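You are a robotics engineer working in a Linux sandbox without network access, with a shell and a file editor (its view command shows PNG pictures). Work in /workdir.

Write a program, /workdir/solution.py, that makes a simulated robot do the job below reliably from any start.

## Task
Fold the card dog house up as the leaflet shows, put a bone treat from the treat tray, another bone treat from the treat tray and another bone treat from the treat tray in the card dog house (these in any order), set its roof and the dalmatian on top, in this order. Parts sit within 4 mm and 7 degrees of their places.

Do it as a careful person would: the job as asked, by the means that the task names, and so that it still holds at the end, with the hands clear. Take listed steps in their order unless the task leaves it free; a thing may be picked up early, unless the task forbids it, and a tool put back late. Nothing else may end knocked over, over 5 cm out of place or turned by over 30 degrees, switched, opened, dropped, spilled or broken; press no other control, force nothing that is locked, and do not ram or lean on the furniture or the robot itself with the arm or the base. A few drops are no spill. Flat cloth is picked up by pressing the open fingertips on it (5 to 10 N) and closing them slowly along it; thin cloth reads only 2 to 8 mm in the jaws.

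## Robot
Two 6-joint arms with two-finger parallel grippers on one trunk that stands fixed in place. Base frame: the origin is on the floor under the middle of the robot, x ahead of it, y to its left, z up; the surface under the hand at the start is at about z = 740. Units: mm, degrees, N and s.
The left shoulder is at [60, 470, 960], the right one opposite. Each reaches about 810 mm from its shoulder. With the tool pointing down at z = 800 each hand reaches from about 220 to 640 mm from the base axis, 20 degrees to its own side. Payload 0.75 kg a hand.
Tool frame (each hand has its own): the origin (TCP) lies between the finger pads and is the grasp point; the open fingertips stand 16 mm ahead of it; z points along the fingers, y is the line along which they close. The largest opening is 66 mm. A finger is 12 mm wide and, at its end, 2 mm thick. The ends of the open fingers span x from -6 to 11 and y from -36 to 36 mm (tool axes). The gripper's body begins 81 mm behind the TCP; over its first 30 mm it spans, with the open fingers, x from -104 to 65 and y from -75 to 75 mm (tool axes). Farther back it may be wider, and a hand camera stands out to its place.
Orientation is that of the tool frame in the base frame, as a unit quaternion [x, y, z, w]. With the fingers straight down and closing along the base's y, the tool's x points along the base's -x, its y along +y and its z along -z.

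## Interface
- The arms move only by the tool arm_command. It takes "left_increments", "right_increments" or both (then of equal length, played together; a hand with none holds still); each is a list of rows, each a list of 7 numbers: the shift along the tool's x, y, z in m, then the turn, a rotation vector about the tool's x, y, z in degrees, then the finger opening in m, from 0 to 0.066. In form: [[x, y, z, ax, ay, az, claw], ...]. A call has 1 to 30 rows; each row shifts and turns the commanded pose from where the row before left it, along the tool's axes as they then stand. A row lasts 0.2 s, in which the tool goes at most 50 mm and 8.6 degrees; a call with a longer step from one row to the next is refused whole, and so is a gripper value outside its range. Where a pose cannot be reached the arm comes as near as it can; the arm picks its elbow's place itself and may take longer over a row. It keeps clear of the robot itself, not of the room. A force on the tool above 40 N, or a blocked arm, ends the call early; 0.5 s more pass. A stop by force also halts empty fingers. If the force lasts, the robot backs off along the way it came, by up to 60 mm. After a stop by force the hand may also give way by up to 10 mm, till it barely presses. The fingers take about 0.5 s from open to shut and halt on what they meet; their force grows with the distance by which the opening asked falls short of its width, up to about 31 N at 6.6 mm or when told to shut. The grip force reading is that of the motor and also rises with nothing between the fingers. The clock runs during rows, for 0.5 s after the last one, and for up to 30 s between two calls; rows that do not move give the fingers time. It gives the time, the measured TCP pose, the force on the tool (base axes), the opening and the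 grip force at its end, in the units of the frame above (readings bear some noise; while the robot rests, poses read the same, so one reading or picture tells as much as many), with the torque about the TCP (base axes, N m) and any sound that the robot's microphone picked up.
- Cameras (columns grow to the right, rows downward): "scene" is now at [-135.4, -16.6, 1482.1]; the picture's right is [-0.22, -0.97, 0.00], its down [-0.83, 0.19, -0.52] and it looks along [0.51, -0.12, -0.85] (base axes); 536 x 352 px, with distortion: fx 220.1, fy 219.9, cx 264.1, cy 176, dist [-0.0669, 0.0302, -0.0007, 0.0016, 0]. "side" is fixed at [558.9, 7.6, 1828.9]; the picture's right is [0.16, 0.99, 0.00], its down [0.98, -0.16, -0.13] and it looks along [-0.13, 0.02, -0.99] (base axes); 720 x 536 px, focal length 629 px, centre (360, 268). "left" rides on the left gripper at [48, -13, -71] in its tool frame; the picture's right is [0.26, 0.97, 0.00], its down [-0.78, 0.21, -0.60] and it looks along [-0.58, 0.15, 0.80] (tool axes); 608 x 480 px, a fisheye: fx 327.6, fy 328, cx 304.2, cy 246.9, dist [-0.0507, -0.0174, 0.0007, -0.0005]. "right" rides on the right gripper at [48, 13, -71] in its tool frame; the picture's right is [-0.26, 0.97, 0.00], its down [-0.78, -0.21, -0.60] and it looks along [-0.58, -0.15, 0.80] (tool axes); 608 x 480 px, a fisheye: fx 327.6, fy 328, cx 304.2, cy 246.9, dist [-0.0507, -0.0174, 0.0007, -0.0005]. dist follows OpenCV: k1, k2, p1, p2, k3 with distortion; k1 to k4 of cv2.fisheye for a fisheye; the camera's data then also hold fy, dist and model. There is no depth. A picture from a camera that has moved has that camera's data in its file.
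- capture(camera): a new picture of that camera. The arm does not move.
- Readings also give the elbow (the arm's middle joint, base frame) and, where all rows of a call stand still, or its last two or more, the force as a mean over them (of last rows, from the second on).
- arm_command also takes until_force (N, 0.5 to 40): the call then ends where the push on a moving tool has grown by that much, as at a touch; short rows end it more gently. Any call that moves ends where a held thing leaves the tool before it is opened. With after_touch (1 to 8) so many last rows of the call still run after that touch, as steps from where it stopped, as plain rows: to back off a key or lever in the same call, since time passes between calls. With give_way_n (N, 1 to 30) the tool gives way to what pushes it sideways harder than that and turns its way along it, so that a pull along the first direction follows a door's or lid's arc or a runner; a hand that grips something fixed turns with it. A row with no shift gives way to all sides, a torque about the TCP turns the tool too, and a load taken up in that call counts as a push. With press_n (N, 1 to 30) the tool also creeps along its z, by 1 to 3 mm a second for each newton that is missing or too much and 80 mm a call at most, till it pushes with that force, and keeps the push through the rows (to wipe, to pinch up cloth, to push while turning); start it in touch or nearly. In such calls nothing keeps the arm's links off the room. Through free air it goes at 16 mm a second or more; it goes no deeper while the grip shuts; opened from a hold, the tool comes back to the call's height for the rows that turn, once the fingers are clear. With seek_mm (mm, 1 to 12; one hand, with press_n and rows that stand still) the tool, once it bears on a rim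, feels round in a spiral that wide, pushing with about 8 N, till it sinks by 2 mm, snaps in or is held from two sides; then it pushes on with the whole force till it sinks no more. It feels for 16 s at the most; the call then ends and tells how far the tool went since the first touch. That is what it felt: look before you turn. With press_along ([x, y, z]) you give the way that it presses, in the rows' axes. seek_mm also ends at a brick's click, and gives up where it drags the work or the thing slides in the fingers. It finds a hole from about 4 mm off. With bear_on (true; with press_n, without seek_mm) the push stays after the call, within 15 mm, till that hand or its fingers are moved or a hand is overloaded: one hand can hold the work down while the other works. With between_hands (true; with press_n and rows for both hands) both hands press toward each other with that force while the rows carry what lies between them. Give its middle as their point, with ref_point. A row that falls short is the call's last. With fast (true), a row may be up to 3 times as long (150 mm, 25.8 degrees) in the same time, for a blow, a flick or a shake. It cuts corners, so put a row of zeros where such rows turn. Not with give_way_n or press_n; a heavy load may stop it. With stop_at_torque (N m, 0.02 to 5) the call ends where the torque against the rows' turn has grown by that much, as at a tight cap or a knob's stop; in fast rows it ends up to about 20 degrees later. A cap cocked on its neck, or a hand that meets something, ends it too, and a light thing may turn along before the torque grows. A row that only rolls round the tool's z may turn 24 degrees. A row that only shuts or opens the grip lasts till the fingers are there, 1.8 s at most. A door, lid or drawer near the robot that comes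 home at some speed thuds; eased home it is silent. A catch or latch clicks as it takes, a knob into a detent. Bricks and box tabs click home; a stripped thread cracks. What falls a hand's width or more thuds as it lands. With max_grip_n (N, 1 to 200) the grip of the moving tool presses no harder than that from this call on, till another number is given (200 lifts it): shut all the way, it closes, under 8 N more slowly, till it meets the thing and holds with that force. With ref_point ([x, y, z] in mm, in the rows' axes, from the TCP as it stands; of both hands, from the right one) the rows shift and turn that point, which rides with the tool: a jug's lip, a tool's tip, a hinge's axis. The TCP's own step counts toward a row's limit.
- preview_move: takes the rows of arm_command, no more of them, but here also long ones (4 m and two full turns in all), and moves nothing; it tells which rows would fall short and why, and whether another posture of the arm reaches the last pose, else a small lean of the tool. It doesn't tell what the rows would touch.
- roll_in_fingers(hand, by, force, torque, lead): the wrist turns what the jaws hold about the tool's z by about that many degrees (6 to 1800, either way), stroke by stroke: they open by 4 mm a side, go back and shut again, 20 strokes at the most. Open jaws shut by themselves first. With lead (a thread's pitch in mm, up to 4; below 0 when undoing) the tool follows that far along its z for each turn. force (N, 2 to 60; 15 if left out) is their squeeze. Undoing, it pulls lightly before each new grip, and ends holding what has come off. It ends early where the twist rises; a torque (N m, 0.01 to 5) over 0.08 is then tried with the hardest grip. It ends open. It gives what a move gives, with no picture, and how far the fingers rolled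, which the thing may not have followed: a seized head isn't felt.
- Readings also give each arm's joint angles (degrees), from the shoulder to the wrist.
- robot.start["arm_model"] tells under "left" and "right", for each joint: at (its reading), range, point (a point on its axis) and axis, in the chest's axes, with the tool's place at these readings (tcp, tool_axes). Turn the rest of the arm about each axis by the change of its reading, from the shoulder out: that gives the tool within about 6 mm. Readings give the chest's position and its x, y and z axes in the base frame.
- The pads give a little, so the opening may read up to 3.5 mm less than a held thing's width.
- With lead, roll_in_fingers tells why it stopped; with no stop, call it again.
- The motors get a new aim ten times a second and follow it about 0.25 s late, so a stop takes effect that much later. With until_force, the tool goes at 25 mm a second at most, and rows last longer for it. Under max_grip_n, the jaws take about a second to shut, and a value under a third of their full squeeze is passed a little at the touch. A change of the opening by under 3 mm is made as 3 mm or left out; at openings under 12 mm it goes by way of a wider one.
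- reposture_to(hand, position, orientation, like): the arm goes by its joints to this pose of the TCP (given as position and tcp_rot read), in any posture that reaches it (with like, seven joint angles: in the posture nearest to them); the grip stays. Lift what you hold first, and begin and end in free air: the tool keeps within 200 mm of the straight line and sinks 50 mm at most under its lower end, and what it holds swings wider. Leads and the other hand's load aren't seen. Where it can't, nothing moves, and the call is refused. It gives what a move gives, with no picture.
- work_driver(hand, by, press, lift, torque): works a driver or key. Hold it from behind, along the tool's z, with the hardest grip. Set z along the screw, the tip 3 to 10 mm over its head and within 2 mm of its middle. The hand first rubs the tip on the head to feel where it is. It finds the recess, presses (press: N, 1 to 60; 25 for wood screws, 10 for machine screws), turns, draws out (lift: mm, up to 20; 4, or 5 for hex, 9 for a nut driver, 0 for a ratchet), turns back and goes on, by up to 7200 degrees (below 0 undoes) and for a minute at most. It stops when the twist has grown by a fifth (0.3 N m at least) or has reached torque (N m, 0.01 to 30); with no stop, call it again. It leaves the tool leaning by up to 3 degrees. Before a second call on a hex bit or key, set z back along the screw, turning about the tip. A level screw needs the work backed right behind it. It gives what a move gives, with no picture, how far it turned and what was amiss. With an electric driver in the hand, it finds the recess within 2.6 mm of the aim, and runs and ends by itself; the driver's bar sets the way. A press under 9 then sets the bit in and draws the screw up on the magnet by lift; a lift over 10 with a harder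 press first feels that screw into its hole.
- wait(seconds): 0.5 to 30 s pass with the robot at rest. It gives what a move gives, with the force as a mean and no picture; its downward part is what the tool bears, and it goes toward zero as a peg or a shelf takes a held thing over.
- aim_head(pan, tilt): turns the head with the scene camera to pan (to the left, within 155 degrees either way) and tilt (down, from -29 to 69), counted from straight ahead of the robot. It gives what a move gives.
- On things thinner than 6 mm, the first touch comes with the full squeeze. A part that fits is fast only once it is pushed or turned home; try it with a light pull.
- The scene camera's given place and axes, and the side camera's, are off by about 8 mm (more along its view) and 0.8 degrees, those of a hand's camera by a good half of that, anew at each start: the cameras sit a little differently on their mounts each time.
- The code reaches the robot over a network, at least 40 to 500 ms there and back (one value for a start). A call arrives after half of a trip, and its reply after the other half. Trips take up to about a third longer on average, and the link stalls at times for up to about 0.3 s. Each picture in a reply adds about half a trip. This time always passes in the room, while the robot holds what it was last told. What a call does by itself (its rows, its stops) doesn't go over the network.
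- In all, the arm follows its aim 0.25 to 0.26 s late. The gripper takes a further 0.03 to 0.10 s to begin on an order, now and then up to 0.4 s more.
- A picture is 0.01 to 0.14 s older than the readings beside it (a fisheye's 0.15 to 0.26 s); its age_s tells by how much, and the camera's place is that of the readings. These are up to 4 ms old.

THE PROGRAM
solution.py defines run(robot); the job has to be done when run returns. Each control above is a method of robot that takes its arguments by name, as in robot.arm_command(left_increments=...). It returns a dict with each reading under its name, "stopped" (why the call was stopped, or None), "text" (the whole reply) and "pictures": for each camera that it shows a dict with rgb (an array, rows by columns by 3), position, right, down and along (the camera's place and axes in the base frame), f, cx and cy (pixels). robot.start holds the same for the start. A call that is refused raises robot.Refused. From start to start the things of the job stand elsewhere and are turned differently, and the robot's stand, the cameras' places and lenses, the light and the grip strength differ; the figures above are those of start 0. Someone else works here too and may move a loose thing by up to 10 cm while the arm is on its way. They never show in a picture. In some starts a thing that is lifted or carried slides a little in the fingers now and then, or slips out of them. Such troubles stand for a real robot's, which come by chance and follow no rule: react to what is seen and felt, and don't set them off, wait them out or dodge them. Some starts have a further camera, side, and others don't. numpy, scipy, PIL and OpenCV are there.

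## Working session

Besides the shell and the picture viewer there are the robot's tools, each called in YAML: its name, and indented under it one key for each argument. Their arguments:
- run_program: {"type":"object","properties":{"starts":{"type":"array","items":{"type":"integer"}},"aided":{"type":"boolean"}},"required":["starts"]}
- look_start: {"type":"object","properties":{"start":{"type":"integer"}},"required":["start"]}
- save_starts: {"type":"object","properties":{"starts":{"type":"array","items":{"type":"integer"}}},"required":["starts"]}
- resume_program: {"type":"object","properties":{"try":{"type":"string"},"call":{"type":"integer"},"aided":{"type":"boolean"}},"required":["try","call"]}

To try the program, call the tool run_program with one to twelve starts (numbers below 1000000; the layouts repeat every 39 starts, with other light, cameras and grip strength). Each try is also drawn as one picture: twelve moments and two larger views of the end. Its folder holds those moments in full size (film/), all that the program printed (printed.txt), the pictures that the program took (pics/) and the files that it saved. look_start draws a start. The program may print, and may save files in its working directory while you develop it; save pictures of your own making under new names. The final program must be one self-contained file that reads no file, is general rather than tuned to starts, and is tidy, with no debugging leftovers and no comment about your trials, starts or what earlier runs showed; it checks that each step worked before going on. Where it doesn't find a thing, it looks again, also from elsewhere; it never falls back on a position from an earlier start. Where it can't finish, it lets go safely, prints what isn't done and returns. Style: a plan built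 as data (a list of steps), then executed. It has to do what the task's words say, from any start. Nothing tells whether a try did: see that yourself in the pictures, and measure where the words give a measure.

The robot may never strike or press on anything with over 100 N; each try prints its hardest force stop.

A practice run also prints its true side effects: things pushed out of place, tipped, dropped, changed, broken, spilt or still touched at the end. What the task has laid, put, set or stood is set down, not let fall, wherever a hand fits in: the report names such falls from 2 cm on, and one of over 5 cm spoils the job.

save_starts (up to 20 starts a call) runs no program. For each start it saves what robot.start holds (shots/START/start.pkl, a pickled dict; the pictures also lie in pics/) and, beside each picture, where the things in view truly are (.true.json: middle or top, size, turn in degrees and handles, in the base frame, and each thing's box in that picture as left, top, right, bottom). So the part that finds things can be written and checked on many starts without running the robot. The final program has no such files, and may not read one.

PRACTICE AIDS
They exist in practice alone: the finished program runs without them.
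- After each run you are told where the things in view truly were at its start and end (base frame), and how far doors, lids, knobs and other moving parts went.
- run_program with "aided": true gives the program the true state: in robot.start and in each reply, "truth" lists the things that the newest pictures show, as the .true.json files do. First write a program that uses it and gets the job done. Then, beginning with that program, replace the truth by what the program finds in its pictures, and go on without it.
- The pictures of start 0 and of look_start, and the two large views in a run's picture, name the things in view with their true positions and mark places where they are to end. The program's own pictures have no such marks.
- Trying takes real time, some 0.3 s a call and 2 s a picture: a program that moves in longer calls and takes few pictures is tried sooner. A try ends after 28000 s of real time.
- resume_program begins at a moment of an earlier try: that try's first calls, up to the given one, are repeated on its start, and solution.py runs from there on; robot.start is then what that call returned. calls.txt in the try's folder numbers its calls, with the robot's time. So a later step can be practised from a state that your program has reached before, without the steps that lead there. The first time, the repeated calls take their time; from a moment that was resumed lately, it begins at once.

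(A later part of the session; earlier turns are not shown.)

```bash
cd /workdir && wc -l src/*.py dev/harness.py && cat src/a_geom.py src/b_camera.py src/c_arm.py
```

```text
  158 src/a_geom.py
  182 src/b_camera.py
  274 src/c_arm.py
  101 src/d_house.py
  167 src/e_see.py
   83 src/f_room.py
  153 src/g_parts.py
  127 src/h_bench.py
  115 src/i_shift.py
  258 src/j_fold.py
  268 src/k_fill.py
   62 src/z_plan.py
  106 dev/harness.py
 2054 total
"""Folds the card dog house, fills it with three treats, and sets its roof and the dalmatian on top."""
import collections
import copy
import functools
import itertools

import cv2
import numpy as np
from scipy.ndimage import gaussian_filter1d
from scipy.optimize import least_squares
from scipy.spatial.transform import Rotation

# ---------------------------------------------------------------- geometry (mm, degrees)

TABLE = 740.0
UP = np.array([0.0, 0.0, 1.0])


def vec(*values):
    return np.array(values, float)


def unit(v):
    v = np.asarray(v, float)
    return v / (np.linalg.norm(v, axis=-1, keepdims=True) + 1e-12)


def sin(a):
    return np.sin(np.radians(a))


def cos(a):
    return np.cos(np.radians(a))


def atan2(y, x):
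    return np.degrees(np.arctan2(y, x))


def wrap(a, period=360.0):
    return (a + period / 2) % period - period / 2


def rx(a):
    c, s = cos(a), sin(a)
    return np.array([[1, 0, 0], [0, c, -s], [0, s, c]])


def ry(a):
    c, s = cos(a), sin(a)
    return np.array([[c, 0, s], [0, 1, 0], [-s, 0, c]])


def rz(a):
    c, s = cos(a), sin(a)
    return np.array([[c, -s, 0], [s, c, 0], [0, 0, 1]])


def rot(rotvec):
    return cv2.Rodrigues(np.radians(np.asarray(rotvec, float)))[0]


def rotvec(R):
    return Rotation.from_matrix(R).as_rotvec(degrees=True)


def aim(z, x):
    """The axes with this z, and with x as near to the given direction as may be."""
    z = unit(z)
    x = unit(np.asarray(x, float) - z * np.dot(x, z))
    return np.column_stack([x, np.cross(z, x), z])


class Frame:
    """A rigid pose: origin p and axes R."""

    def __init__(self, p=(0, 0, 0), R=np.eye(3)):
        self.p, self.R = np.array(p, float), np.array(R, float)

    def __matmul__(self, other):
        return Frame(self.p + self.R @ other.p, self.R @ other.R)

    def __call__(self, points):
        return np.asarray(points, float) @ self.R.T + self.p

    def inv(self):
        return Frame(-self.R.T @ self.p, self.R.T)

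    def shifted(self, d):
        return Frame(self.p + d, self.R)

    def nudged(self, six):
        """Shifted by the first three numbers and turned about its origin by the last three."""
        return Frame(self.p + six[:3], rot(six[3:]) @ self.R)

    def towards(self, other, share):
        return Frame(self.p + share * (other.p - self.p), self.R @ rot(share * rotvec(self.R.T @ other.R)))


def hinged(point, R):
    """The motion that turns by R about a point."""
    return Frame(np.asarray(point, float) - R @ point, R)


# ---------------------------------------------------------------- arm kinematics

SIDE = {"left": 1, "right": -1}
UPPER_ARM, FOREARM, HAND, ELBOW_SET = 305.9, 300.0, 200.0, 11.23
JOINT_LOW = vec(-170, -100, 14, -170, 12, -170)
JOINT_HIGH = vec(170, 68, 170, 170, 122, 170)
REACH = 596.0


def shoulder(hand):
    return vec(60, 470 * SIDE[hand], 960)


def links(hand, q):
    """The frames at the elbow, at the wrist and at the TCP."""
    s = SIDE[hand]
    R = rz(-s * q[0]) @ ry(q[1])
    elbow = Frame(shoulder(hand) + R @ vec(59.55, 0, 300), R @ ry(q[2]))
    wrist = Frame(elbow([0, 0, FOREARM]), elbow.R @ rz(-s * q[3]) @ ry(q[4]))
    return elbow, wrist, Frame(wrist([0, 0, HAND]), wrist.R @ rz(-s * q[5]))


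def forward(hand, q):
    return links(hand, q)[2]


def inverse(hand, pose):
    """The joint angles for a pose, and the distance from shoulder to wrist that it needs."""
    s = SIDE[hand]
    w = pose.p - HAND * pose.R[:, 2] - shoulder(hand)
    reach = np.linalg.norm(w)
    d = min(reach, UPPER_ARM + FOREARM - 0.01)
    raised = np.degrees(np.arccos((UPPER_ARM ** 2 + d * d - FOREARM ** 2) / (2 * UPPER_ARM * d)))
    bent = 180 - np.degrees(np.arccos((UPPER_ARM ** 2 + FOREARM ** 2 - d * d) / (2 * UPPER_ARM * FOREARM)))
    azimuth = atan2(w[1], w[0])
    q1, q2 = np.degrees(np.arccos(w[2] / reach)) - raised - ELBOW_SET, bent + ELBOW_SET
    M = (rz(azimuth) @ ry(q1 + q2)).T @ pose.R
    pitch = np.degrees(np.arccos(np.clip(M[2, 2], -1, 1)))
    return vec(-s * azimuth, q1, q2, -s * atan2(M[1, 2], M[0, 2]), pitch, -s * atan2(M[2, 1], -M[2, 0])), reach


def joint_axes(hand, q):
    """Each joint's axis and a point on it."""
    s = SIDE[hand]
    elbow, wrist, _ = links(hand, q)
    axes = [-s * UP, elbow.R[:, 1], elbow.R[:, 1], -s * elbow.R[:, 2], wrist.R[:, 1], -s * wrist.R[:, 2]]
    return np.array(axes), np.array([shoulder(hand)] * 2 + [elbow.p] + [wrist.p] * 3)


def levers(hand, q, point):
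    """The way that a point of the tool goes per radian of each joint."""
    axes, origins = joint_axes(hand, q)
    return np.cross(axes, point - origins)


# ---------------------------------------------------------------- cameras

class Camera:
    """A picture with its lens and its pose (x right, y down, z along the view)."""

    def __init__(self, picture):
        u, _, vt = np.linalg.svd(np.array([picture["right"], picture["down"], picture["along"]], float).T)
        self.pose = Frame(picture["position"], u @ vt)
        self.f = vec(picture["f"], picture.get("fy", picture["f"]))
        self.centre = vec(picture["cx"], picture["cy"])
        self.fisheye = picture.get("model") == "fisheye"
        self.k = np.array(picture.get("dist", [0] * 5), float)
        self.rgb = np.asarray(picture["rgb"])
        self.cache = {}

    def at(self, pose):
        other = copy.copy(self)
        other.pose = pose
        return other

    def project(self, points):
        Q = (np.asarray(points, float) - self.pose.p) @ self.pose.R
        k = self.k
        if self.fisheye:
            r = np.hypot(Q[..., 0], Q[..., 1]) + 1e-9
            t = np.minimum(np.arctan2(r, Q[..., 2]), 1.45)
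            t2 = t * t
            ab = Q[..., :2] * (t * (1 + t2 * (k[0] + t2 * (k[1] + t2 * (k[2] + t2 * k[3])))) / r)[..., None]
        else:
            ab = self._distort(np.clip(Q[..., :2] / np.maximum(Q[..., 2:], 1e-3), -2, 2))
        return ab * self.f + self.centre

    def _distort(self, ab):
        k, a, b = self.k, ab[..., 0], ab[..., 1]
        r2 = a * a + b * b
        d = 1 + r2 * (k[0] + r2 * (k[1] + r2 * k[4]))
        return np.stack([a * d + 2 * k[2] * a * b + k[3] * (r2 + 2 * a * a),
                         b * d + k[2] * (r2 + 2 * b * b) + 2 * k[3] * a * b], -1)

    def rays(self, pixels):
        seen = (np.asarray(pixels, float) - self.centre) / self.f
        k = self.k
        if self.fisheye:
            r = np.linalg.norm(seen, axis=-1, keepdims=True) + 1e-9
            t = r.copy()
            for _ in range(8):
                t2 = t * t
                t = np.minimum(r / (1 + t2 * (k[0] + t2 * (k[1] + t2 * (k[2] + t2 * k[3])))), 1.5)
            local = np.concatenate([seen / r * np.sin(t), np.cos(t)], -1)
        else:
            ab = seen.copy()
            for _ in range(10):
                ab = ab + seen - self._distort(ab)
            local = unit(np.concatenate([ab, np.ones_like(ab[..., :1])], -1))
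        return local @ self.pose.R.T

    def on_level(self, pixels, z):
        """Where the pixels' rays meet the level z."""
        rays = self.rays(pixels)
        return self.pose.p + rays * ((z - self.pose.p[2]) / np.minimum(rays[..., 2:], -1e-3))

    def shows(self, points, border=4):
        uv = self.project(points)
        return np.all((uv > border) & (uv < np.array(self.rgb.shape[1::-1]) - 1 - border), -1)

    def across(self, points, tangents, outward):
        """The pixels of edge points, and the picture's directions across the edges, pointing outward."""
        uv = self.project(points)
        t = self.project(points + 0.1 * tangents) - uv
        n = unit(np.stack([-t[:, 1], t[:, 0]], 1))
        flip = np.sum((self.project(points + 0.1 * outward) - uv) * n, 1) < 0
        return uv, np.where(flip[:, None], -n, n)

    def layer(self, name):
        """A smoothed channel of the picture, or the mask of a material."""
        if not self.cache:
            self.cache.update(materials(self.rgb))
        return self.cache[name]

    def read(self, name, points):
        return sample(self.layer(name), self.project(points))


def materials(rgb):
    smooth = cv2.GaussianBlur(rgb.astype(np.float32), (0, 0), 0.8)
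    r, g, b = cv2.split(smooth)
    warm, yellow = (r - g) / (r + g + 8), (r - b) / (r + b + 8)
    masks = {"card": (warm > 0.015) & (warm < 0.2) & (yellow > 0.06) & (r > 55),
             "mat": (warm < -0.07) & (g > 35),
             "roof": (warm > 0.27) & (r > 45) & (g - b < 0.12 * r),
             "brown": (warm > 0.13) & (r > 45) & (g - b > 0.14 * r),
             "treat": (warm > 0.19) & (r > 30) & (g - b > 0.14 * r),
             "wood": (warm > 0.04) & (yellow > 0.15) & (g - b > 0.12 * r),
             "pale": (np.abs(warm) < 0.05) & (np.abs(yellow) < 0.1) & (g > 55)}
    layers = {name: mask.astype(np.float32) for name, mask in masks.items()}
    square = np.ones((5, 5), np.uint8)
    high, low = cv2.dilate(r, square), cv2.erode(r, square)
    grey = smooth.mean(2)
    around = cv2.GaussianBlur(grey, (0, 0), 5)
    return {"red": r, "green": g, "grey": grey, "warmth": 200 * warm, **layers,
            "spots": (around - cv2.GaussianBlur(grey, (0, 0), 1.3)) / (around + 15),
            "lit": (np.maximum(masks["card"], masks["mat"])).astype(np.float32),
            "contrast": cv2.GaussianBlur(np.minimum((high - low) / (high + 20) / 0.4, 1), (0, 0), 1)}


def sample(image, uv):
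    flat = np.asarray(uv, np.float32).reshape(-1, 2)
    width = 4096
    padded = np.zeros((-(-max(len(flat), 1) // width) * width, 2), np.float32)
    padded[:len(flat)] = flat
    values = cv2.remap(image, padded.reshape(-1, width, 2), None, cv2.INTER_LINEAR)
    return values.reshape(len(padded), *image.shape[2:])[:len(flat)].reshape(uv.shape[:-1] + image.shape[2:])


def scan(uv, n, span):
    """Steps along short lines across edges, and the pixels at these steps."""
    steps = np.arange(-span, span + 0.01, 0.5)
    return steps, uv[:, None] + n[:, None] * steps[:, None]


def slope(image, lines):
    """The rise per pixel along scan lines."""
    return 2 * gaussian_filter1d(sample(image, lines), 1.5, axis=1, order=1, mode="nearest")


def summit(score, steps):
    """The place and height of each row's highest score."""
    i = np.clip(score.argmax(1), 1, len(steps) - 2)
    a, b, c = (score[np.arange(len(i)), i + k] for k in (-1, 0, 1))
    return steps[i] + 0.5 * np.clip(0.5 * (a - c) / np.minimum(a - 2 * b + c, -1e-9), -1, 1), b


# ---------------------------------------------------------------- hand cameras against the fingers

TIP = vec(2.6, 0, 15.6)


def nominal_mount(hand):
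    s = SIDE[hand]
    return Frame(vec(48, -13 * s, -71), aim(vec(-0.5765, 0.1527 * s, 0.8027), vec(0.256 * s, 0.9667, 0)))


def finger_outline(opening):
    """Points, tangents and outward directions of the fingers' outline as the hand's camera sees it."""
    points, outward = [], []
    for s in (1, -1):
        pad = opening / 2 - 0.34
        back, front, share = np.arange(2, 26, 1.5), np.arange(2, 44, 2.5), np.linspace(0.15, 0.85, 8)
        points += [np.stack([7.39 + 0.21 * back, s * (pad + 2.71 + 0.41 * back), TIP[2] - back], 1),
                   np.stack([-2.13 - 0.35 * front, s * (pad + 0.1 * front), TIP[2] - front], 1),
                   np.stack([-2.13 + 9.52 * share, s * pad + 0 * share, TIP[2] + 0 * share], 1)]
        outward += [np.tile(o, (len(p), 1)) for o, p in zip(([0.7, 0.7 * s, 0.3], [-1, 0, 0.3], [0, 0, 1]), points[-3:])]
    return np.vstack(points), np.vstack([np.gradient(p, axis=0) for p in points]), np.vstack(outward)


def find_mount(camera, hand, opening):
    """The camera's pose in the tool frame, and the share of the fingers' outline that bears it out."""
    nominal = nominal_mount(hand)
    points, tangents, outward = finger_outline(opening)
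    grey = camera.layer("grey")
    dark = np.log(np.minimum(cv2.GaussianBlur(grey, (0, 0), 1.3), 75) + 10)
    _, n = camera.at(nominal).across(points, tangents, outward)
    shift = np.zeros(3)
    for step, count in ((1.5, 9), (0.5, 3)):
        axis = step * np.arange(-count, count + 1)
        grid = shift + np.stack(np.meshgrid(axis, axis, axis), -1).reshape(-1, 3)
        uv = camera.at(nominal).project(points - grid[:, None])
        shift = grid[(sample(dark, uv + 3 * n) - sample(dark, uv - 3 * n)).sum(1).argmax()]
    six = np.r_[shift, 0, 0, 0]
    for span in (6, 3):
        uv, n = camera.at(nominal.nudged(six)).across(points, tangents, outward)
        steps, lines = scan(uv, n, span)
        offset, rise = summit(slope(grey, lines) / (1 + (sample(grey, lines - 3 * n[:, None]) / 55) ** 4), steps)
        seen = uv + n * offset[:, None]

        def misfit(x):
            gaps = np.sum((camera.at(nominal.nudged(x)).project(points) - seen) * n, 1)[rise > 5]
            return np.r_[gaps / 0.8, x[:3] / 8, x[3:] / 0.6]
        six = least_squares(misfit, six, loss="cauchy").x
    return nominal.nudged(six), np.sum(np.abs(misfit(six)[:-6]) < 1) / len(points)


# ---------------------------------------------------------------- what is known

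class Belief:
    """Named blocks of numbers with one joint covariance: the arms' errors and the things' poses."""

    def __init__(self):
        self.x, self.P, self.index = np.zeros(0), np.zeros((0, 0)), {}

    def __getitem__(self, name):
        return self.x[self.index[name]]

    def set(self, name, mean, sigma):
        n = len(mean)
        if name not in self.index:
            self.index[name] = np.arange(len(self.x), len(self.x) + n)
            self.x, self.P = np.r_[self.x, np.zeros(n)], np.pad(self.P, (0, n))
        i = self.index[name]
        self.x[i], self.P[i, :], self.P[:, i] = mean, 0, 0
        self.P[i, i] = np.square(sigma)

    def sigma(self, name):
        i = self.index[name]
        return np.sqrt(self.P[i, i])

    def loosen(self, name, sigma):
        i = self.index[name]
        self.P[i, i] += np.square(sigma)

    def fade(self, name, keep, sigma):
        """Lets a block drift back toward zero with the given spread."""
        i = self.index[name]
        self.x[i] *= keep
        self.P[i, :] *= keep
        self.P[:, i] *= keep
        self.loosen(name, np.sqrt(1 - keep ** 2) * np.asarray(sigma))

    def copy(self):
        return copy.deepcopy(self)

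    def adopt(self, other):
        self.x, self.P, self.index = other.x.copy(), other.P.copy(), dict(other.index)

    def refine(self, prior, names, misfit, soft=1.5, rounds=3):
        """Fits the named blocks to residuals (in units of their noise), starting from the present values."""
        i = np.concatenate([self.index[name] for name in names])
        stiffness = np.linalg.inv(prior.P[np.ix_(i, i)])
        for _ in range(rounds):
            r = misfit()
            J = np.empty((len(r), len(i)))
            for column, k in enumerate(i):
                self.x[k] += 0.01
                J[:, column] = (misfit() - r) / 0.01
                self.x[k] -= 0.01
            w = 1 / (1 + (r / soft) ** 2)
            H = J.T @ (J * w[:, None]) + stiffness
            self.x[i] -= np.linalg.solve(H, J.T @ (w * r) + stiffness @ (self.x[i] - prior.x[i]))
        gain = prior.P[:, i] @ stiffness
        self.x = prior.x + gain @ (self.x[i] - prior.x[i])
        P = prior.P - gain @ (prior.P[np.ix_(i, i)] - np.linalg.inv(H)) @ gain.T
        self.P = (P + P.T) / 2


# ---------------------------------------------------------------- one arm

STICTION = vec(0.13, 0.80, 0.36, 0.22, 0.22, 0.15)      # degrees by which each joint trails its command
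SOFTNESS = vec(1.33, 0.22, 0.25, 5.4, 1.5, 5.5)         # degrees per N m
ERROR_MEAN = vec(0, 0, 0, 0, 0, 0, 0.7, 0, 0, 0, 0.38, 0, 0, 0, 0)
ERROR_SIGMA = vec(0.7, 0.4, 0.4, 3, 3, 3, 0.3, 0.3, 1, 0.1, 0.15, 0.3, 5, 5, 3)
PLAY_SIGMA = vec(0.7, 0.7, 0.6, 0.2, 0.2, 0.2)


class Goal:
    """A true pose of the TCP, with the opening (None: as before) and a force to exert at the fingertips."""

    def __init__(self, pose, opening=None, push=(0, 0, 0)):
        self.pose, self.opening, self.push = pose, opening, np.array(push, float)

    def within(self, frame):
        return Goal(frame @ self.pose, self.opening, frame.R @ self.push)

    def shifted(self, d):
        return Goal(self.pose.shifted(d), self.opening, self.push)


def touch(point, R, opening, finger=0, push=(0, 0, 0)):
    """The goal that puts a fingertip (1 or -1 along the tool's y; 0: midway between them) at a point."""
    return Goal(Frame(np.asarray(point, float) - R @ (TIP + vec(0, finger * opening / 2, 0)), R), opening, push)


class Arm:
    """Turns true poses into commands, allowing for the readings' errors, for sag and for friction."""

    def __init__(self, hand, belief, reply):
        self.hand, self.belief = hand, belief
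        self.blocks = [hand + " error", hand + " play"]
        belief.set(self.blocks[0], ERROR_MEAN, ERROR_SIGMA)
        belief.set(self.blocks[1], np.zeros(6), PLAY_SIGMA)
        self.mount = nominal_mount(hand)
        self.read(reply)
        self.command = self.reading
        self.opening = self.width
        self.trim = np.zeros(6)
        self.wanted, self.heading, self.push = self.q.copy(), np.zeros(6), np.zeros(3)
        self.looked_from = self.q.copy()

    def read(self, reply):
        hand = self.hand
        self.reading = Frame(reply[hand + "_position"], Rotation.from_quat(reply[hand + "_tcp_rot"]).as_matrix())
        self.q = inverse(hand, self.reading)[0]
        self.force = np.array(reply[hand + "_ft_force"], float)
        self.width = float(reply[hand + "_gripper_width"])

    def true_pose(self, q, belief=None):
        error, play = ((belief or self.belief)[name] for name in self.blocks)
        pose = forward(self.hand, q + error[:6]) @ Frame(error[6:9], rot(error[9:12]))
        return pose.shifted(error[12:]).nudged(play)

    def joints_for(self, pose):
        error, play = (self.belief[name] for name in self.blocks)
        plain = pose.nudged(-play).shifted(-error[12:]) @ Frame(error[6:9], rot(error[9:12])).inv()
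        q, reach = inverse(self.hand, plain)
        return q - error[:6], reach

    def margin(self, pose):
        """How far inside the arm's range a pose lies; below zero it is out of it."""
        q, reach = self.joints_for(pose)
        margin = min(np.min(q - JOINT_LOW), np.min(JOINT_HIGH - q), (REACH - reach) / 2)
        return min(margin, gap_to_stand(hand_balls(self.hand, pose, 20))) if pose.p[0] < 330 else margin

    @property
    def pose(self):
        return self.true_pose(self.q)

    @property
    def target(self):
        return self.true_pose(self.wanted)

    def lead(self, q, heading, push):
        """The angles by which the command has to lead the joints."""
        tip = forward(self.hand, q)(TIP)
        lever = levers(self.hand, q, tip) / 1000
        sag = vec(0, 0.55 - 1.9 * sin(q[1] + ELBOW_SET), 0, 4.5 * lever[3, 2], -0.7 + 2.5 * lever[4, 2], 0)
        return self.trim + sag + STICTION * heading + SOFTNESS * (lever @ push)

    def step(self, q, push, opening):
        """The rows that take the arm on to these joint angles."""
        change = q - self.wanted
        self.heading = np.where(np.abs(change) > 0.02, np.sign(change), self.heading)
        self.wanted, self.push, self.opening = q, push, opening
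        return forward(self.hand, q + self.lead(q, self.heading, push))

    def learn(self, moved):
        """Corrects the lead by what the joints that moved in free air fell short."""
        self.trim = np.clip(self.trim + np.where(moved, 0.7, 0) * np.clip(self.wanted - self.q, -2, 2), -3, 3)


# ---------------------------------------------------------------- both arms

class Stopped(Exception):
    """A move was cut short."""


class Body:
    """The robot: moves, pictures and sounds."""

    def __init__(self, robot):
        self.robot, self.reply, self.belief = robot, robot.start, Belief()
        self.arms = {hand: Arm(hand, self.belief, robot.start) for hand in SIDE}
        self.clicks = 0

    def take(self, reply):
        self.reply = reply
        self.clicks += str(reply.get("heard", "")).count("click")
        for arm in self.arms.values():
            arm.read(reply)
            if "commanded pose is now the measured" in reply["text"]:
                arm.command, arm.wanted, arm.push = arm.reading, arm.q.copy(), np.zeros(3)

    def picture(self, name):
        for arm in self.arms.values():
            way = np.abs(arm.q - arm.looked_from).sum()
            if way > 0.5:
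                self.belief.fade(arm.blocks[1], 0.9 * np.exp(-way / 60), PLAY_SIGMA)
                arm.looked_from = arm.q.copy()
        return Camera(self.robot.capture(camera=name)["pictures"][name])

    def wait(self, seconds):
        self.take(self.robot.wait(seconds=seconds))

    def play(self, tracks, **options):
        """Runs lists of (joint angles, push, opening), one a hand and all equally long, a row for each entry."""
        rows = {hand: [] for hand in tracks}
        for entries in zip(*tracks.values()):
            ends = {hand: self.arms[hand].step(*entry) for hand, entry in zip(tracks, entries)}
            starts = {hand: self.arms[hand].command for hand in tracks}
            parts = max(max(np.linalg.norm(ends[h].p - starts[h].p) / 49,
                            np.linalg.norm(rotvec(starts[h].R.T @ ends[h].R)) / 8.5) for h in tracks)
            parts = max(1, int(np.ceil(parts)))
            for hand in tracks:
                arm = self.arms[hand]
                for k in range(parts):
                    pose = starts[hand].towards(ends[hand], (k + 1) / parts)
                    change, arm.command = arm.command.inv() @ pose, pose
                    rows[hand].append([*map(float, change.p / 1000), *map(float, rotvec(change.R)),
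                                       float(np.clip(arm.opening, 0, 66)) / 1000])
        for first in range(0, len(rows[next(iter(rows))]), 30):
            self.take(self.robot.arm_command(**{h + "_increments": r[first:first + 30] for h, r in rows.items()}, **options))
            if self.reply["stopped"]:
                raise Stopped(self.reply["stopped"])

    def move(self, speed=25, turn=6, rest=0, free=False, options=None, **goals):
        """Takes the hands along straight lines through their goals, by at most speed and turn a row."""
        goals = {hand: way if isinstance(way, list) else [way] for hand, way in goals.items()}
        goals = {hand: [g if isinstance(g, Goal) else Goal(g) for g in way] for hand, way in goals.items()}
        arms = [self.arms[hand] for hand in goals]
        before = {arm.hand: arm.q for arm in arms}
        last = {arm.hand: Goal(arm.target, arm.opening, arm.push) for arm in arms}
        tracks = {hand: [] for hand in goals}
        for stage in zip(*goals.values()):
            count = max(max(np.linalg.norm(g.pose.p - last[h].pose.p) / speed, np.linalg.norm(g.push - last[h].push) / 6,
                            np.linalg.norm(rotvec(g.pose.R.T @ last[h].pose.R)) / turn) for h, g in zip(goals, stage))
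            count = max(1, int(np.ceil(count)))
            for arm, goal in zip(arms, stage):
                start = last[arm.hand]
                opening = start.opening if goal.opening is None else goal.opening
                for share in np.arange(1, count + 1) / count:
                    q, reach = arm.joints_for(start.pose.towards(goal.pose, share))
                    if reach > REACH + 8 or np.any(q < JOINT_LOW - 4) or np.any(q > JOINT_HIGH + 4):
                        raise Stopped(f"out of the {arm.hand} arm's range")
                    tracks[arm.hand].append((q, start.push + share * (goal.push - start.push), opening))
                last[arm.hand] = Goal(goal.pose, opening, goal.push)
        self.play({hand: track + track[-1:] * rest for hand, track in tracks.items()}, **(options or {}))
        if free:
            for arm in arms:
                arm.learn(np.abs(arm.q - before[arm.hand]) > 0.15)

    def swing(self, **goals):
        """Takes the hands to their goals by their joints, slowing toward the end and never sagging on the way."""
        arms = [self.arms[hand] for hand in goals]
        before, ends = [arm.q for arm in arms], [arm.joints_for(goals[arm.hand].pose)[0] for arm in arms]
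        count = int(max(max(np.max(np.abs(end - arm.wanted) / vec(4, 4, 5, 7, 6, 8)),
                            np.linalg.norm(goals[arm.hand].pose.p - arm.target.p) / 38) for arm, end in zip(arms, ends))) + 2
        tracks = {}
        for arm, end in zip(arms, ends):
            opening = arm.opening if goals[arm.hand].opening is None else goals[arm.hand].opening
            floor = min(lowest(arm.hand, arm.true_pose(q)) for q in (arm.wanted, end))
            tracks[arm.hand] = []
            for share in np.r_[np.arange(1, count) / (count - 0.6), 1]:
                q = arm.wanted + share * (end - arm.wanted)
                sag = floor - lowest(arm.hand, arm.true_pose(q))
                if sag > 1:
                    q = np.clip(arm.joints_for(arm.true_pose(q).shifted(sag * UP))[0], q - 25, q + 25)
                tracks[arm.hand].append((q, np.zeros(3), opening))
        self.play(tracks)
        for arm, q in zip(arms, before):
            arm.learn(np.abs(arm.q - q) > 0.15)

    def settle(self, hand, pose, tolerance=0.7, tries=4):
        """Brings a free hand to a pose, joint by joint, and leaves the joints in the middle of their slack."""
        arm = self.arms[hand]
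        q = arm.joints_for(pose)[0]
        for _ in range(tries):
            if np.linalg.norm(arm.pose(TIP) - pose(TIP)) < tolerance:
                break
            before, short = arm.q, q - arm.q
            matters = np.abs(short) * np.linalg.norm(levers(hand, q, pose(TIP)), axis=1).clip(100) / 57.3 > tolerance / 3
            arm.wanted, arm.heading = q, np.where(matters, np.sign(short), 0)
            self.play({hand: [(q, np.zeros(3), arm.opening)] * 2})
            arm.learn(matters | (np.abs(arm.q - before) > 0.15))
        if np.linalg.norm(arm.pose(TIP) - pose(TIP)) > tolerance + 5:
            arm.trim[:] = 0
            raise Stopped(f"the {hand} hand doesn't get to its place")
```

```bash
cd /workdir && cat src/d_house.py src/e_see.py
```

```text
# ---------------------------------------------------------------- the card house

CARD = 2.0
GABLE_HINGE, GABLE_APEX = 56.1, 159.3
EAR_HINGE, WALL_HINGE, TOP_HINGE, INNER_HINGE, WALL_END = 68.5, 70.8, 122.8, 127.5, 178.3
ENDS = (-1, 1)
HINGES = ([("gable", sy) for sy in ENDS] + [("ear", sx, sy) for sx in ENDS for sy in ENDS]
          + [(part, sx) for sx in ENDS for part in ("outer", "top", "inner")])


def panel_shapes():
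    """Each panel's corners in the flat blank; the door is in the gable at -y."""
    shapes = {("base",): [(WALL_HINGE, -GABLE_HINGE), (WALL_HINGE, GABLE_HINGE),
                          (-WALL_HINGE, GABLE_HINGE), (-WALL_HINGE, -GABLE_HINGE)]}
    for s in ENDS:
        shapes["gable", s] = np.multiply([(-EAR_HINGE, GABLE_HINGE), (EAR_HINGE, GABLE_HINGE), (EAR_HINGE, 112.6),
                                          (0, GABLE_APEX), (-EAR_HINGE, 112.6)], (1, s))
        for part, x0, y0, x1, y1 in (("outer", WALL_HINGE, 56.3, TOP_HINGE, 56.3), ("top", TOP_HINGE, 53.3, INNER_HINGE, 53),
                                     ("inner", INNER_HINGE, 53, WALL_END, 50.3)):
            shapes[part, s] = np.multiply([(x0, y0), (x0, -y0), (x1, -y1), (x1, y1)], (s, 1))
        for sy in ENDS:
            shapes["ear", s, sy] = np.multiply([(EAR_HINGE, 106.3), (EAR_HINGE, 57.6), (120.3, 58.3), (120.3, 90.3),
                                                (95, 104)], (s, sy))
    return {name: np.c_[np.array(corners, float), np.zeros(len(corners))] for name, corners in shapes.items()}


SHAPES = panel_shapes()


def panel_frames(angles):
    """For each panel, the motion from the flat blank to its place; angles as in HINGES."""
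    a = dict(zip(HINGES, angles))
    frames = {("base",): Frame()}
    for s in ENDS:
        frames["gable", s] = hinged(vec(0, s * GABLE_HINGE, 0), rx(s * a["gable", s]))
        for sx in ENDS:
            frames["ear", sx, s] = frames["gable", s] @ hinged(vec(sx * EAR_HINGE, 0, 0), ry(-sx * a["ear", sx, s]))
        chain = Frame()
        for part, x in (("outer", WALL_HINGE), ("top", TOP_HINGE), ("inner", INNER_HINGE)):
            chain = frames[part, s] = chain @ hinged(vec(s * x, 0, 0), ry(-s * a[part, s]))
    return frames


def within(corners, points):
    """Which points lie over a convex outline."""
    sides, to = np.roll(corners, -1, 0) - corners, points[:, None] - corners
    turn = sides[:, 0] * to[..., 1] - sides[:, 1] * to[..., 0]
    return np.all(turn > 0, 1) | np.all(turn < 0, 1)


def blank_edges(spacing=5.0):
    """Points along the panels' edges and the base's slots: panel, point, tangent, outward direction."""
    rows = []
    for name, corners in SHAPES.items():
        for a, b in zip(corners, np.roll(corners, -1, 0)):
            length, t = np.linalg.norm(b - a), unit(b - a)
            out = np.cross(t, UP) * np.sign(np.cross(t, UP) @ (a - corners.mean(0)))
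            count = int((length - 6) / spacing)
            rows += [(name, a + t * s, t, out) for s in np.linspace(3, length - 3, max(count + 1, 0)) if length > 12]
    for sx in ENDS:
        for y in (-38, -33, -27, -22, 22, 27, 33, 38):
            rows += [(("base",), vec(sx * 66.3 + e * 1.7, y, 0), vec(0, 1, 0), vec(-e, 0, 0)) for e in ENDS]
    names = list(SHAPES)
    return (np.array([names.index(r[0]) for r in rows]), *(np.array([r[k] for r in rows]) for k in (1, 2, 3)))


EDGE_PANEL, EDGE_POINT, EDGE_TANGENT, EDGE_OUT = blank_edges()
EDGE_IS_CUT = ~np.any([within(corners, EDGE_POINT + 3 * EDGE_OUT) for corners in SHAPES.values()], 0)


def on_table(x, y, yaw):
    return Frame(vec(x, y, TABLE + CARD / 2), rz(yaw))


def placed_panels(belief, folds=None):
    """Rotations and origins of all panels, in the order of SHAPES."""
    house, frames = on_table(*belief["house"]), panel_frames(belief["folds"] if folds is None else folds)
    placed = [house @ frames[name] for name in SHAPES]
    return np.array([f.R for f in placed]), np.array([f.p for f in placed])


def on_panels(panels, local, which=slice(None)):
    """Points that belong to the edge points, taken from the flat blank to their places."""
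    R, p = (part[EDGE_PANEL[which]] for part in panels)
    return np.einsum("nij,nj->ni", R, local[which]) + p


def turned_with_panels(panels, directions):
    return np.einsum("nij,nj->ni", panels[0][EDGE_PANEL], directions)


def hidden_by_panels(eye, points, panels, skip=-1):
    """Which points lie behind a panel other than their own, seen from the eye."""
    hidden = np.zeros(len(points), bool)
    for k, (corners, R, p) in enumerate(zip(SHAPES.values(), *panels)):
        e, local = (eye - p) @ R, (points - p) @ R
        share = e[2] / (e[2] - local[:, 2] + 1e-9)
        crossed = within(corners, e + share[:, None] * (local - e))
        hidden |= crossed & (share > 0) & (share < 1) & (np.abs(local[:, 2]) > 1.5) & (skip != k)
    return hidden


# ---------------------------------------------------------------- fitting models to pictures

class View:
    """A picture whose camera pose follows the belief."""

    def __init__(self, camera, arm=None):
        self.camera, self.arm = camera, arm
        self.q = None if arm is None else arm.q.copy()
        self.blocks = arm.blocks if arm else ["head"]

    def posed(self, belief):
        if self.arm is None:
            return self.camera.at(self.camera.pose.nudged(belief["head"]))
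        return self.camera.at(self.arm.true_pose(self.q, belief) @ self.arm.mount)


def fit(belief, view, model, spans=(12, 7, 4, 3), guess=None):
    """Refines the belief with one picture of a model, starting from a guessed pose; returns the matches that agree."""
    prior, blocks = belief.copy(), list(dict.fromkeys([*view.blocks, *model.blocks]))
    if guess is not None:
        corners = model.corners[view.posed(belief).shows(guess(model.corners), -60)]
        pixels = view.posed(belief).project(guess(corners))
        belief.refine(prior, blocks, lambda: (view.posed(belief).project(model.pose(corners)) - pixels).ravel() / 2, soft=50, rounds=4)
    for span in spans:
        points, seen, n = model.match(view.posed(belief), span)
        if len(seen) < 8:
            belief.adopt(prior)
            return 0

        def misfit():
            return np.sum((view.posed(belief).project(points()) - seen) * n, 1)
        belief.refine(prior, blocks, misfit, soft=max(0.6, span / 5), rounds=2)
    return int(np.sum(np.abs(misfit()) < 1))


def search(pose, judge, reach, step, turns, lifts=(0,), axis=UP):
    """The best of a grid of shifts and turns of a pose; judge(axes, places) scores many places at once."""
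    shifts = step * np.arange(-(reach // step), reach // step + 1)
    places = pose.p + np.stack(np.meshgrid(shifts, shifts, lifts), -1).reshape(-1, 3)
    best = (-np.inf, pose)
    for turn in turns:
        R = rot(turn * axis) @ pose.R
        score = judge(R, places[:, None])
        if score.max() > best[0]:
            best = (score.max(), Frame(places[score.argmax()], R))
    return best


def box_corners(*half):
    return np.stack(np.meshgrid(*[(-h, 0, h) for h in half]), -1).reshape(-1, 3).astype(float)


# ---------------------------------------------------------------- seeing the house

class House:
    """The card's pose on the table and the angles of its folds."""

    blocks = ["house", "folds"]
    corners = box_corners(70, 56, 0)

    def __init__(self, belief):
        self.belief = belief
        belief.set("house", [400, 0, 0], [200, 200, 90])
        belief.set("folds", np.zeros(len(HINGES)), np.full(len(HINGES), 0.2))

    @property
    def pose(self):
        return on_table(*self.place)

    @property
    def place(self):
        return self.belief["house"]

    def panel(self, *name):
        return self.pose @ panel_frames(self.belief["folds"])[name]

    def fold(self, *hinge):
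        return self.belief["folds"][HINGES.index(hinge)]

    def set_folds(self, angles, sigma=3):
        folds, sigmas = self.belief["folds"], self.belief.sigma("folds")
        for hinge, angle in angles.items():
            folds[HINGES.index(hinge)], sigmas[HINGES.index(hinge)] = angle, sigma
        self.belief.set("folds", folds, sigmas)

    def put(self, pose, sigma):
        self.belief.set("house", [*pose.p[:2], atan2(pose.R[1, 0], pose.R[0, 0])], sigma)

    def turn_round(self):
        """Swaps the finished house's front and back in the belief."""
        self.belief.x[self.belief.index["house"][2]] += 180

    def match(self, camera, span):
        """Looks across the predicted edges for the step from card to mat."""
        panels = placed_panels(self.belief)
        normal = turned_with_panels(panels, np.tile(UP, (len(EDGE_POINT), 1)))
        facing = np.sum(unit(camera.pose.p - on_panels(panels, EDGE_POINT)) * normal, 1)
        local = EDGE_POINT + UP * (CARD / 2 * np.sign(facing))[:, None]
        world = on_panels(panels, local)
        shown = camera.shows(world) & (np.abs(facing) > 0.1) & ~hidden_by_panels(camera.pose.p, world, panels, EDGE_PANEL)
        uv, n = camera.across(world, turned_with_panels(panels, EDGE_TANGENT), turned_with_panels(panels, EDGE_OUT))
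        steps, lines = scan(uv, n, span)
        beyond = np.max([sample(camera.layer("mat"), lines + d * n[:, None]) for d in (1.5, 3, 6)], 0)
        score = -slope(camera.layer("red"), lines) * sample(camera.layer("card"), lines - 3 * n[:, None]) * beyond
        offset, strength = summit(score, steps)
        good = shown & (strength > 4)
        return lambda: on_panels(placed_panels(self.belief), local, good), (uv + n * offset[:, None])[good], n[good]

    def outline(self, eye, margin):
        """Pairs of points just inside and just outside the house's outline as seen from the eye, in its frame."""
        panels = placed_panels(self.belief)
        rim = on_panels(panels, EDGE_POINT)
        ray, out = unit(rim - eye), turned_with_panels(panels, EDGE_OUT)
        across = unit(np.cross(ray, turned_with_panels(panels, EDGE_TANGENT)))
        across *= margin * np.sign(np.sum(across * out, 1, keepdims=True))

        def covered(points):
            return hidden_by_panels(eye, eye + 4 * (points - eye), panels)
        clear = covered(rim - across) & covered(rim - 1.5 * across) & ~covered(rim + across) & ~covered(rim + across / 2)
        return self.pose.inv()((rim - across)[clear]), self.pose.inv()((rim + across)[clear])

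    def find(self, camera, reach, step, turns, lifts=(0,)):
        """The pose at which the house's outline best meets the picture's, and the share of it that does."""
        pose = self.pose

        def judge(R, places):
            eye = pose(Frame(pose.p, R).inv()(camera.pose.p))
            inside, outside = (part[::2] @ R.T + places for part in self.outline(eye, 0.8 * step))
            return (camera.read("card", inside) * camera.read("mat", outside)).sum(1) / (inside.shape[1] + 10)
        return search(pose, judge, reach, step, turns, lifts)

    def borne_out(self, camera):
        """The share of the outline in view at which the picture agrees with the belief."""
        inside, outside = (self.pose(part) for part in self.outline(camera.pose.p, 4))
        agrees = camera.read("card", inside) * camera.read("mat", outside)
        differs = camera.read("mat", inside) + camera.read("card", outside) * camera.read("lit", inside) / 2
        return agrees.sum() / (agrees.sum() + np.minimum(differs, 1).sum() + 3)

    def judge_folds(self, camera, evidence, folds, moving):
        """How well the cut edges of the moving panels meet edges in the picture, and their faces meet card."""
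        panels = placed_panels(self.belief, folds)
        mine = EDGE_IS_CUT & np.isin(EDGE_PANEL, moving)
        rim, face = (on_panels(panels, EDGE_POINT - d * EDGE_OUT, mine) for d in (0, 5))
        shown = camera.shows(rim) & ~hidden_by_panels(camera.pose.p, rim, panels, EDGE_PANEL[mine])
        shown = shown * np.maximum(camera.read("lit", rim), camera.read("lit", face))
        return np.sum(shown * sample(evidence, camera.project(rim))) - np.sum(camera.read("mat", face))

    def measure(self, camera, hinges, choices):
        """Sets some folds to the choice of angles that the picture bears out best; returns its score."""
        columns = [HINGES.index(hinge) for hinge in hinges]
        moving = [list(SHAPES).index(hinge) for hinge in hinges]
        evidence = camera.layer("contrast") - 0.5
        known = np.zeros(evidence.shape, np.uint8)
        edges = camera.project(on_panels(placed_panels(self.belief), EDGE_POINT))
        for k, name in enumerate(SHAPES):
            if k not in moving and not (name[0] == "ear" and ("gable", name[2]) in hinges):
                line = edges[EDGE_PANEL == k].round().astype(np.int32)
                steps = np.linalg.norm(np.diff(EDGE_POINT[EDGE_PANEL == k], axis=0), axis=1)
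                cv2.polylines(known, np.split(line, np.flatnonzero(steps > 8) + 1), False, 1, 7)
        evidence[known > 0] = np.minimum(evidence[known > 0], 0.1)
        trials = np.tile(self.belief["folds"], (len(choices), 1))
        trials[:, columns] = np.reshape(choices, (len(choices), -1))
        scores = [self.judge_folds(camera, evidence, folds, moving) for folds in trials]
        self.set_folds(dict(zip(hinges, trials[np.argmax(scores), columns])), 2)
        return max(scores)
```

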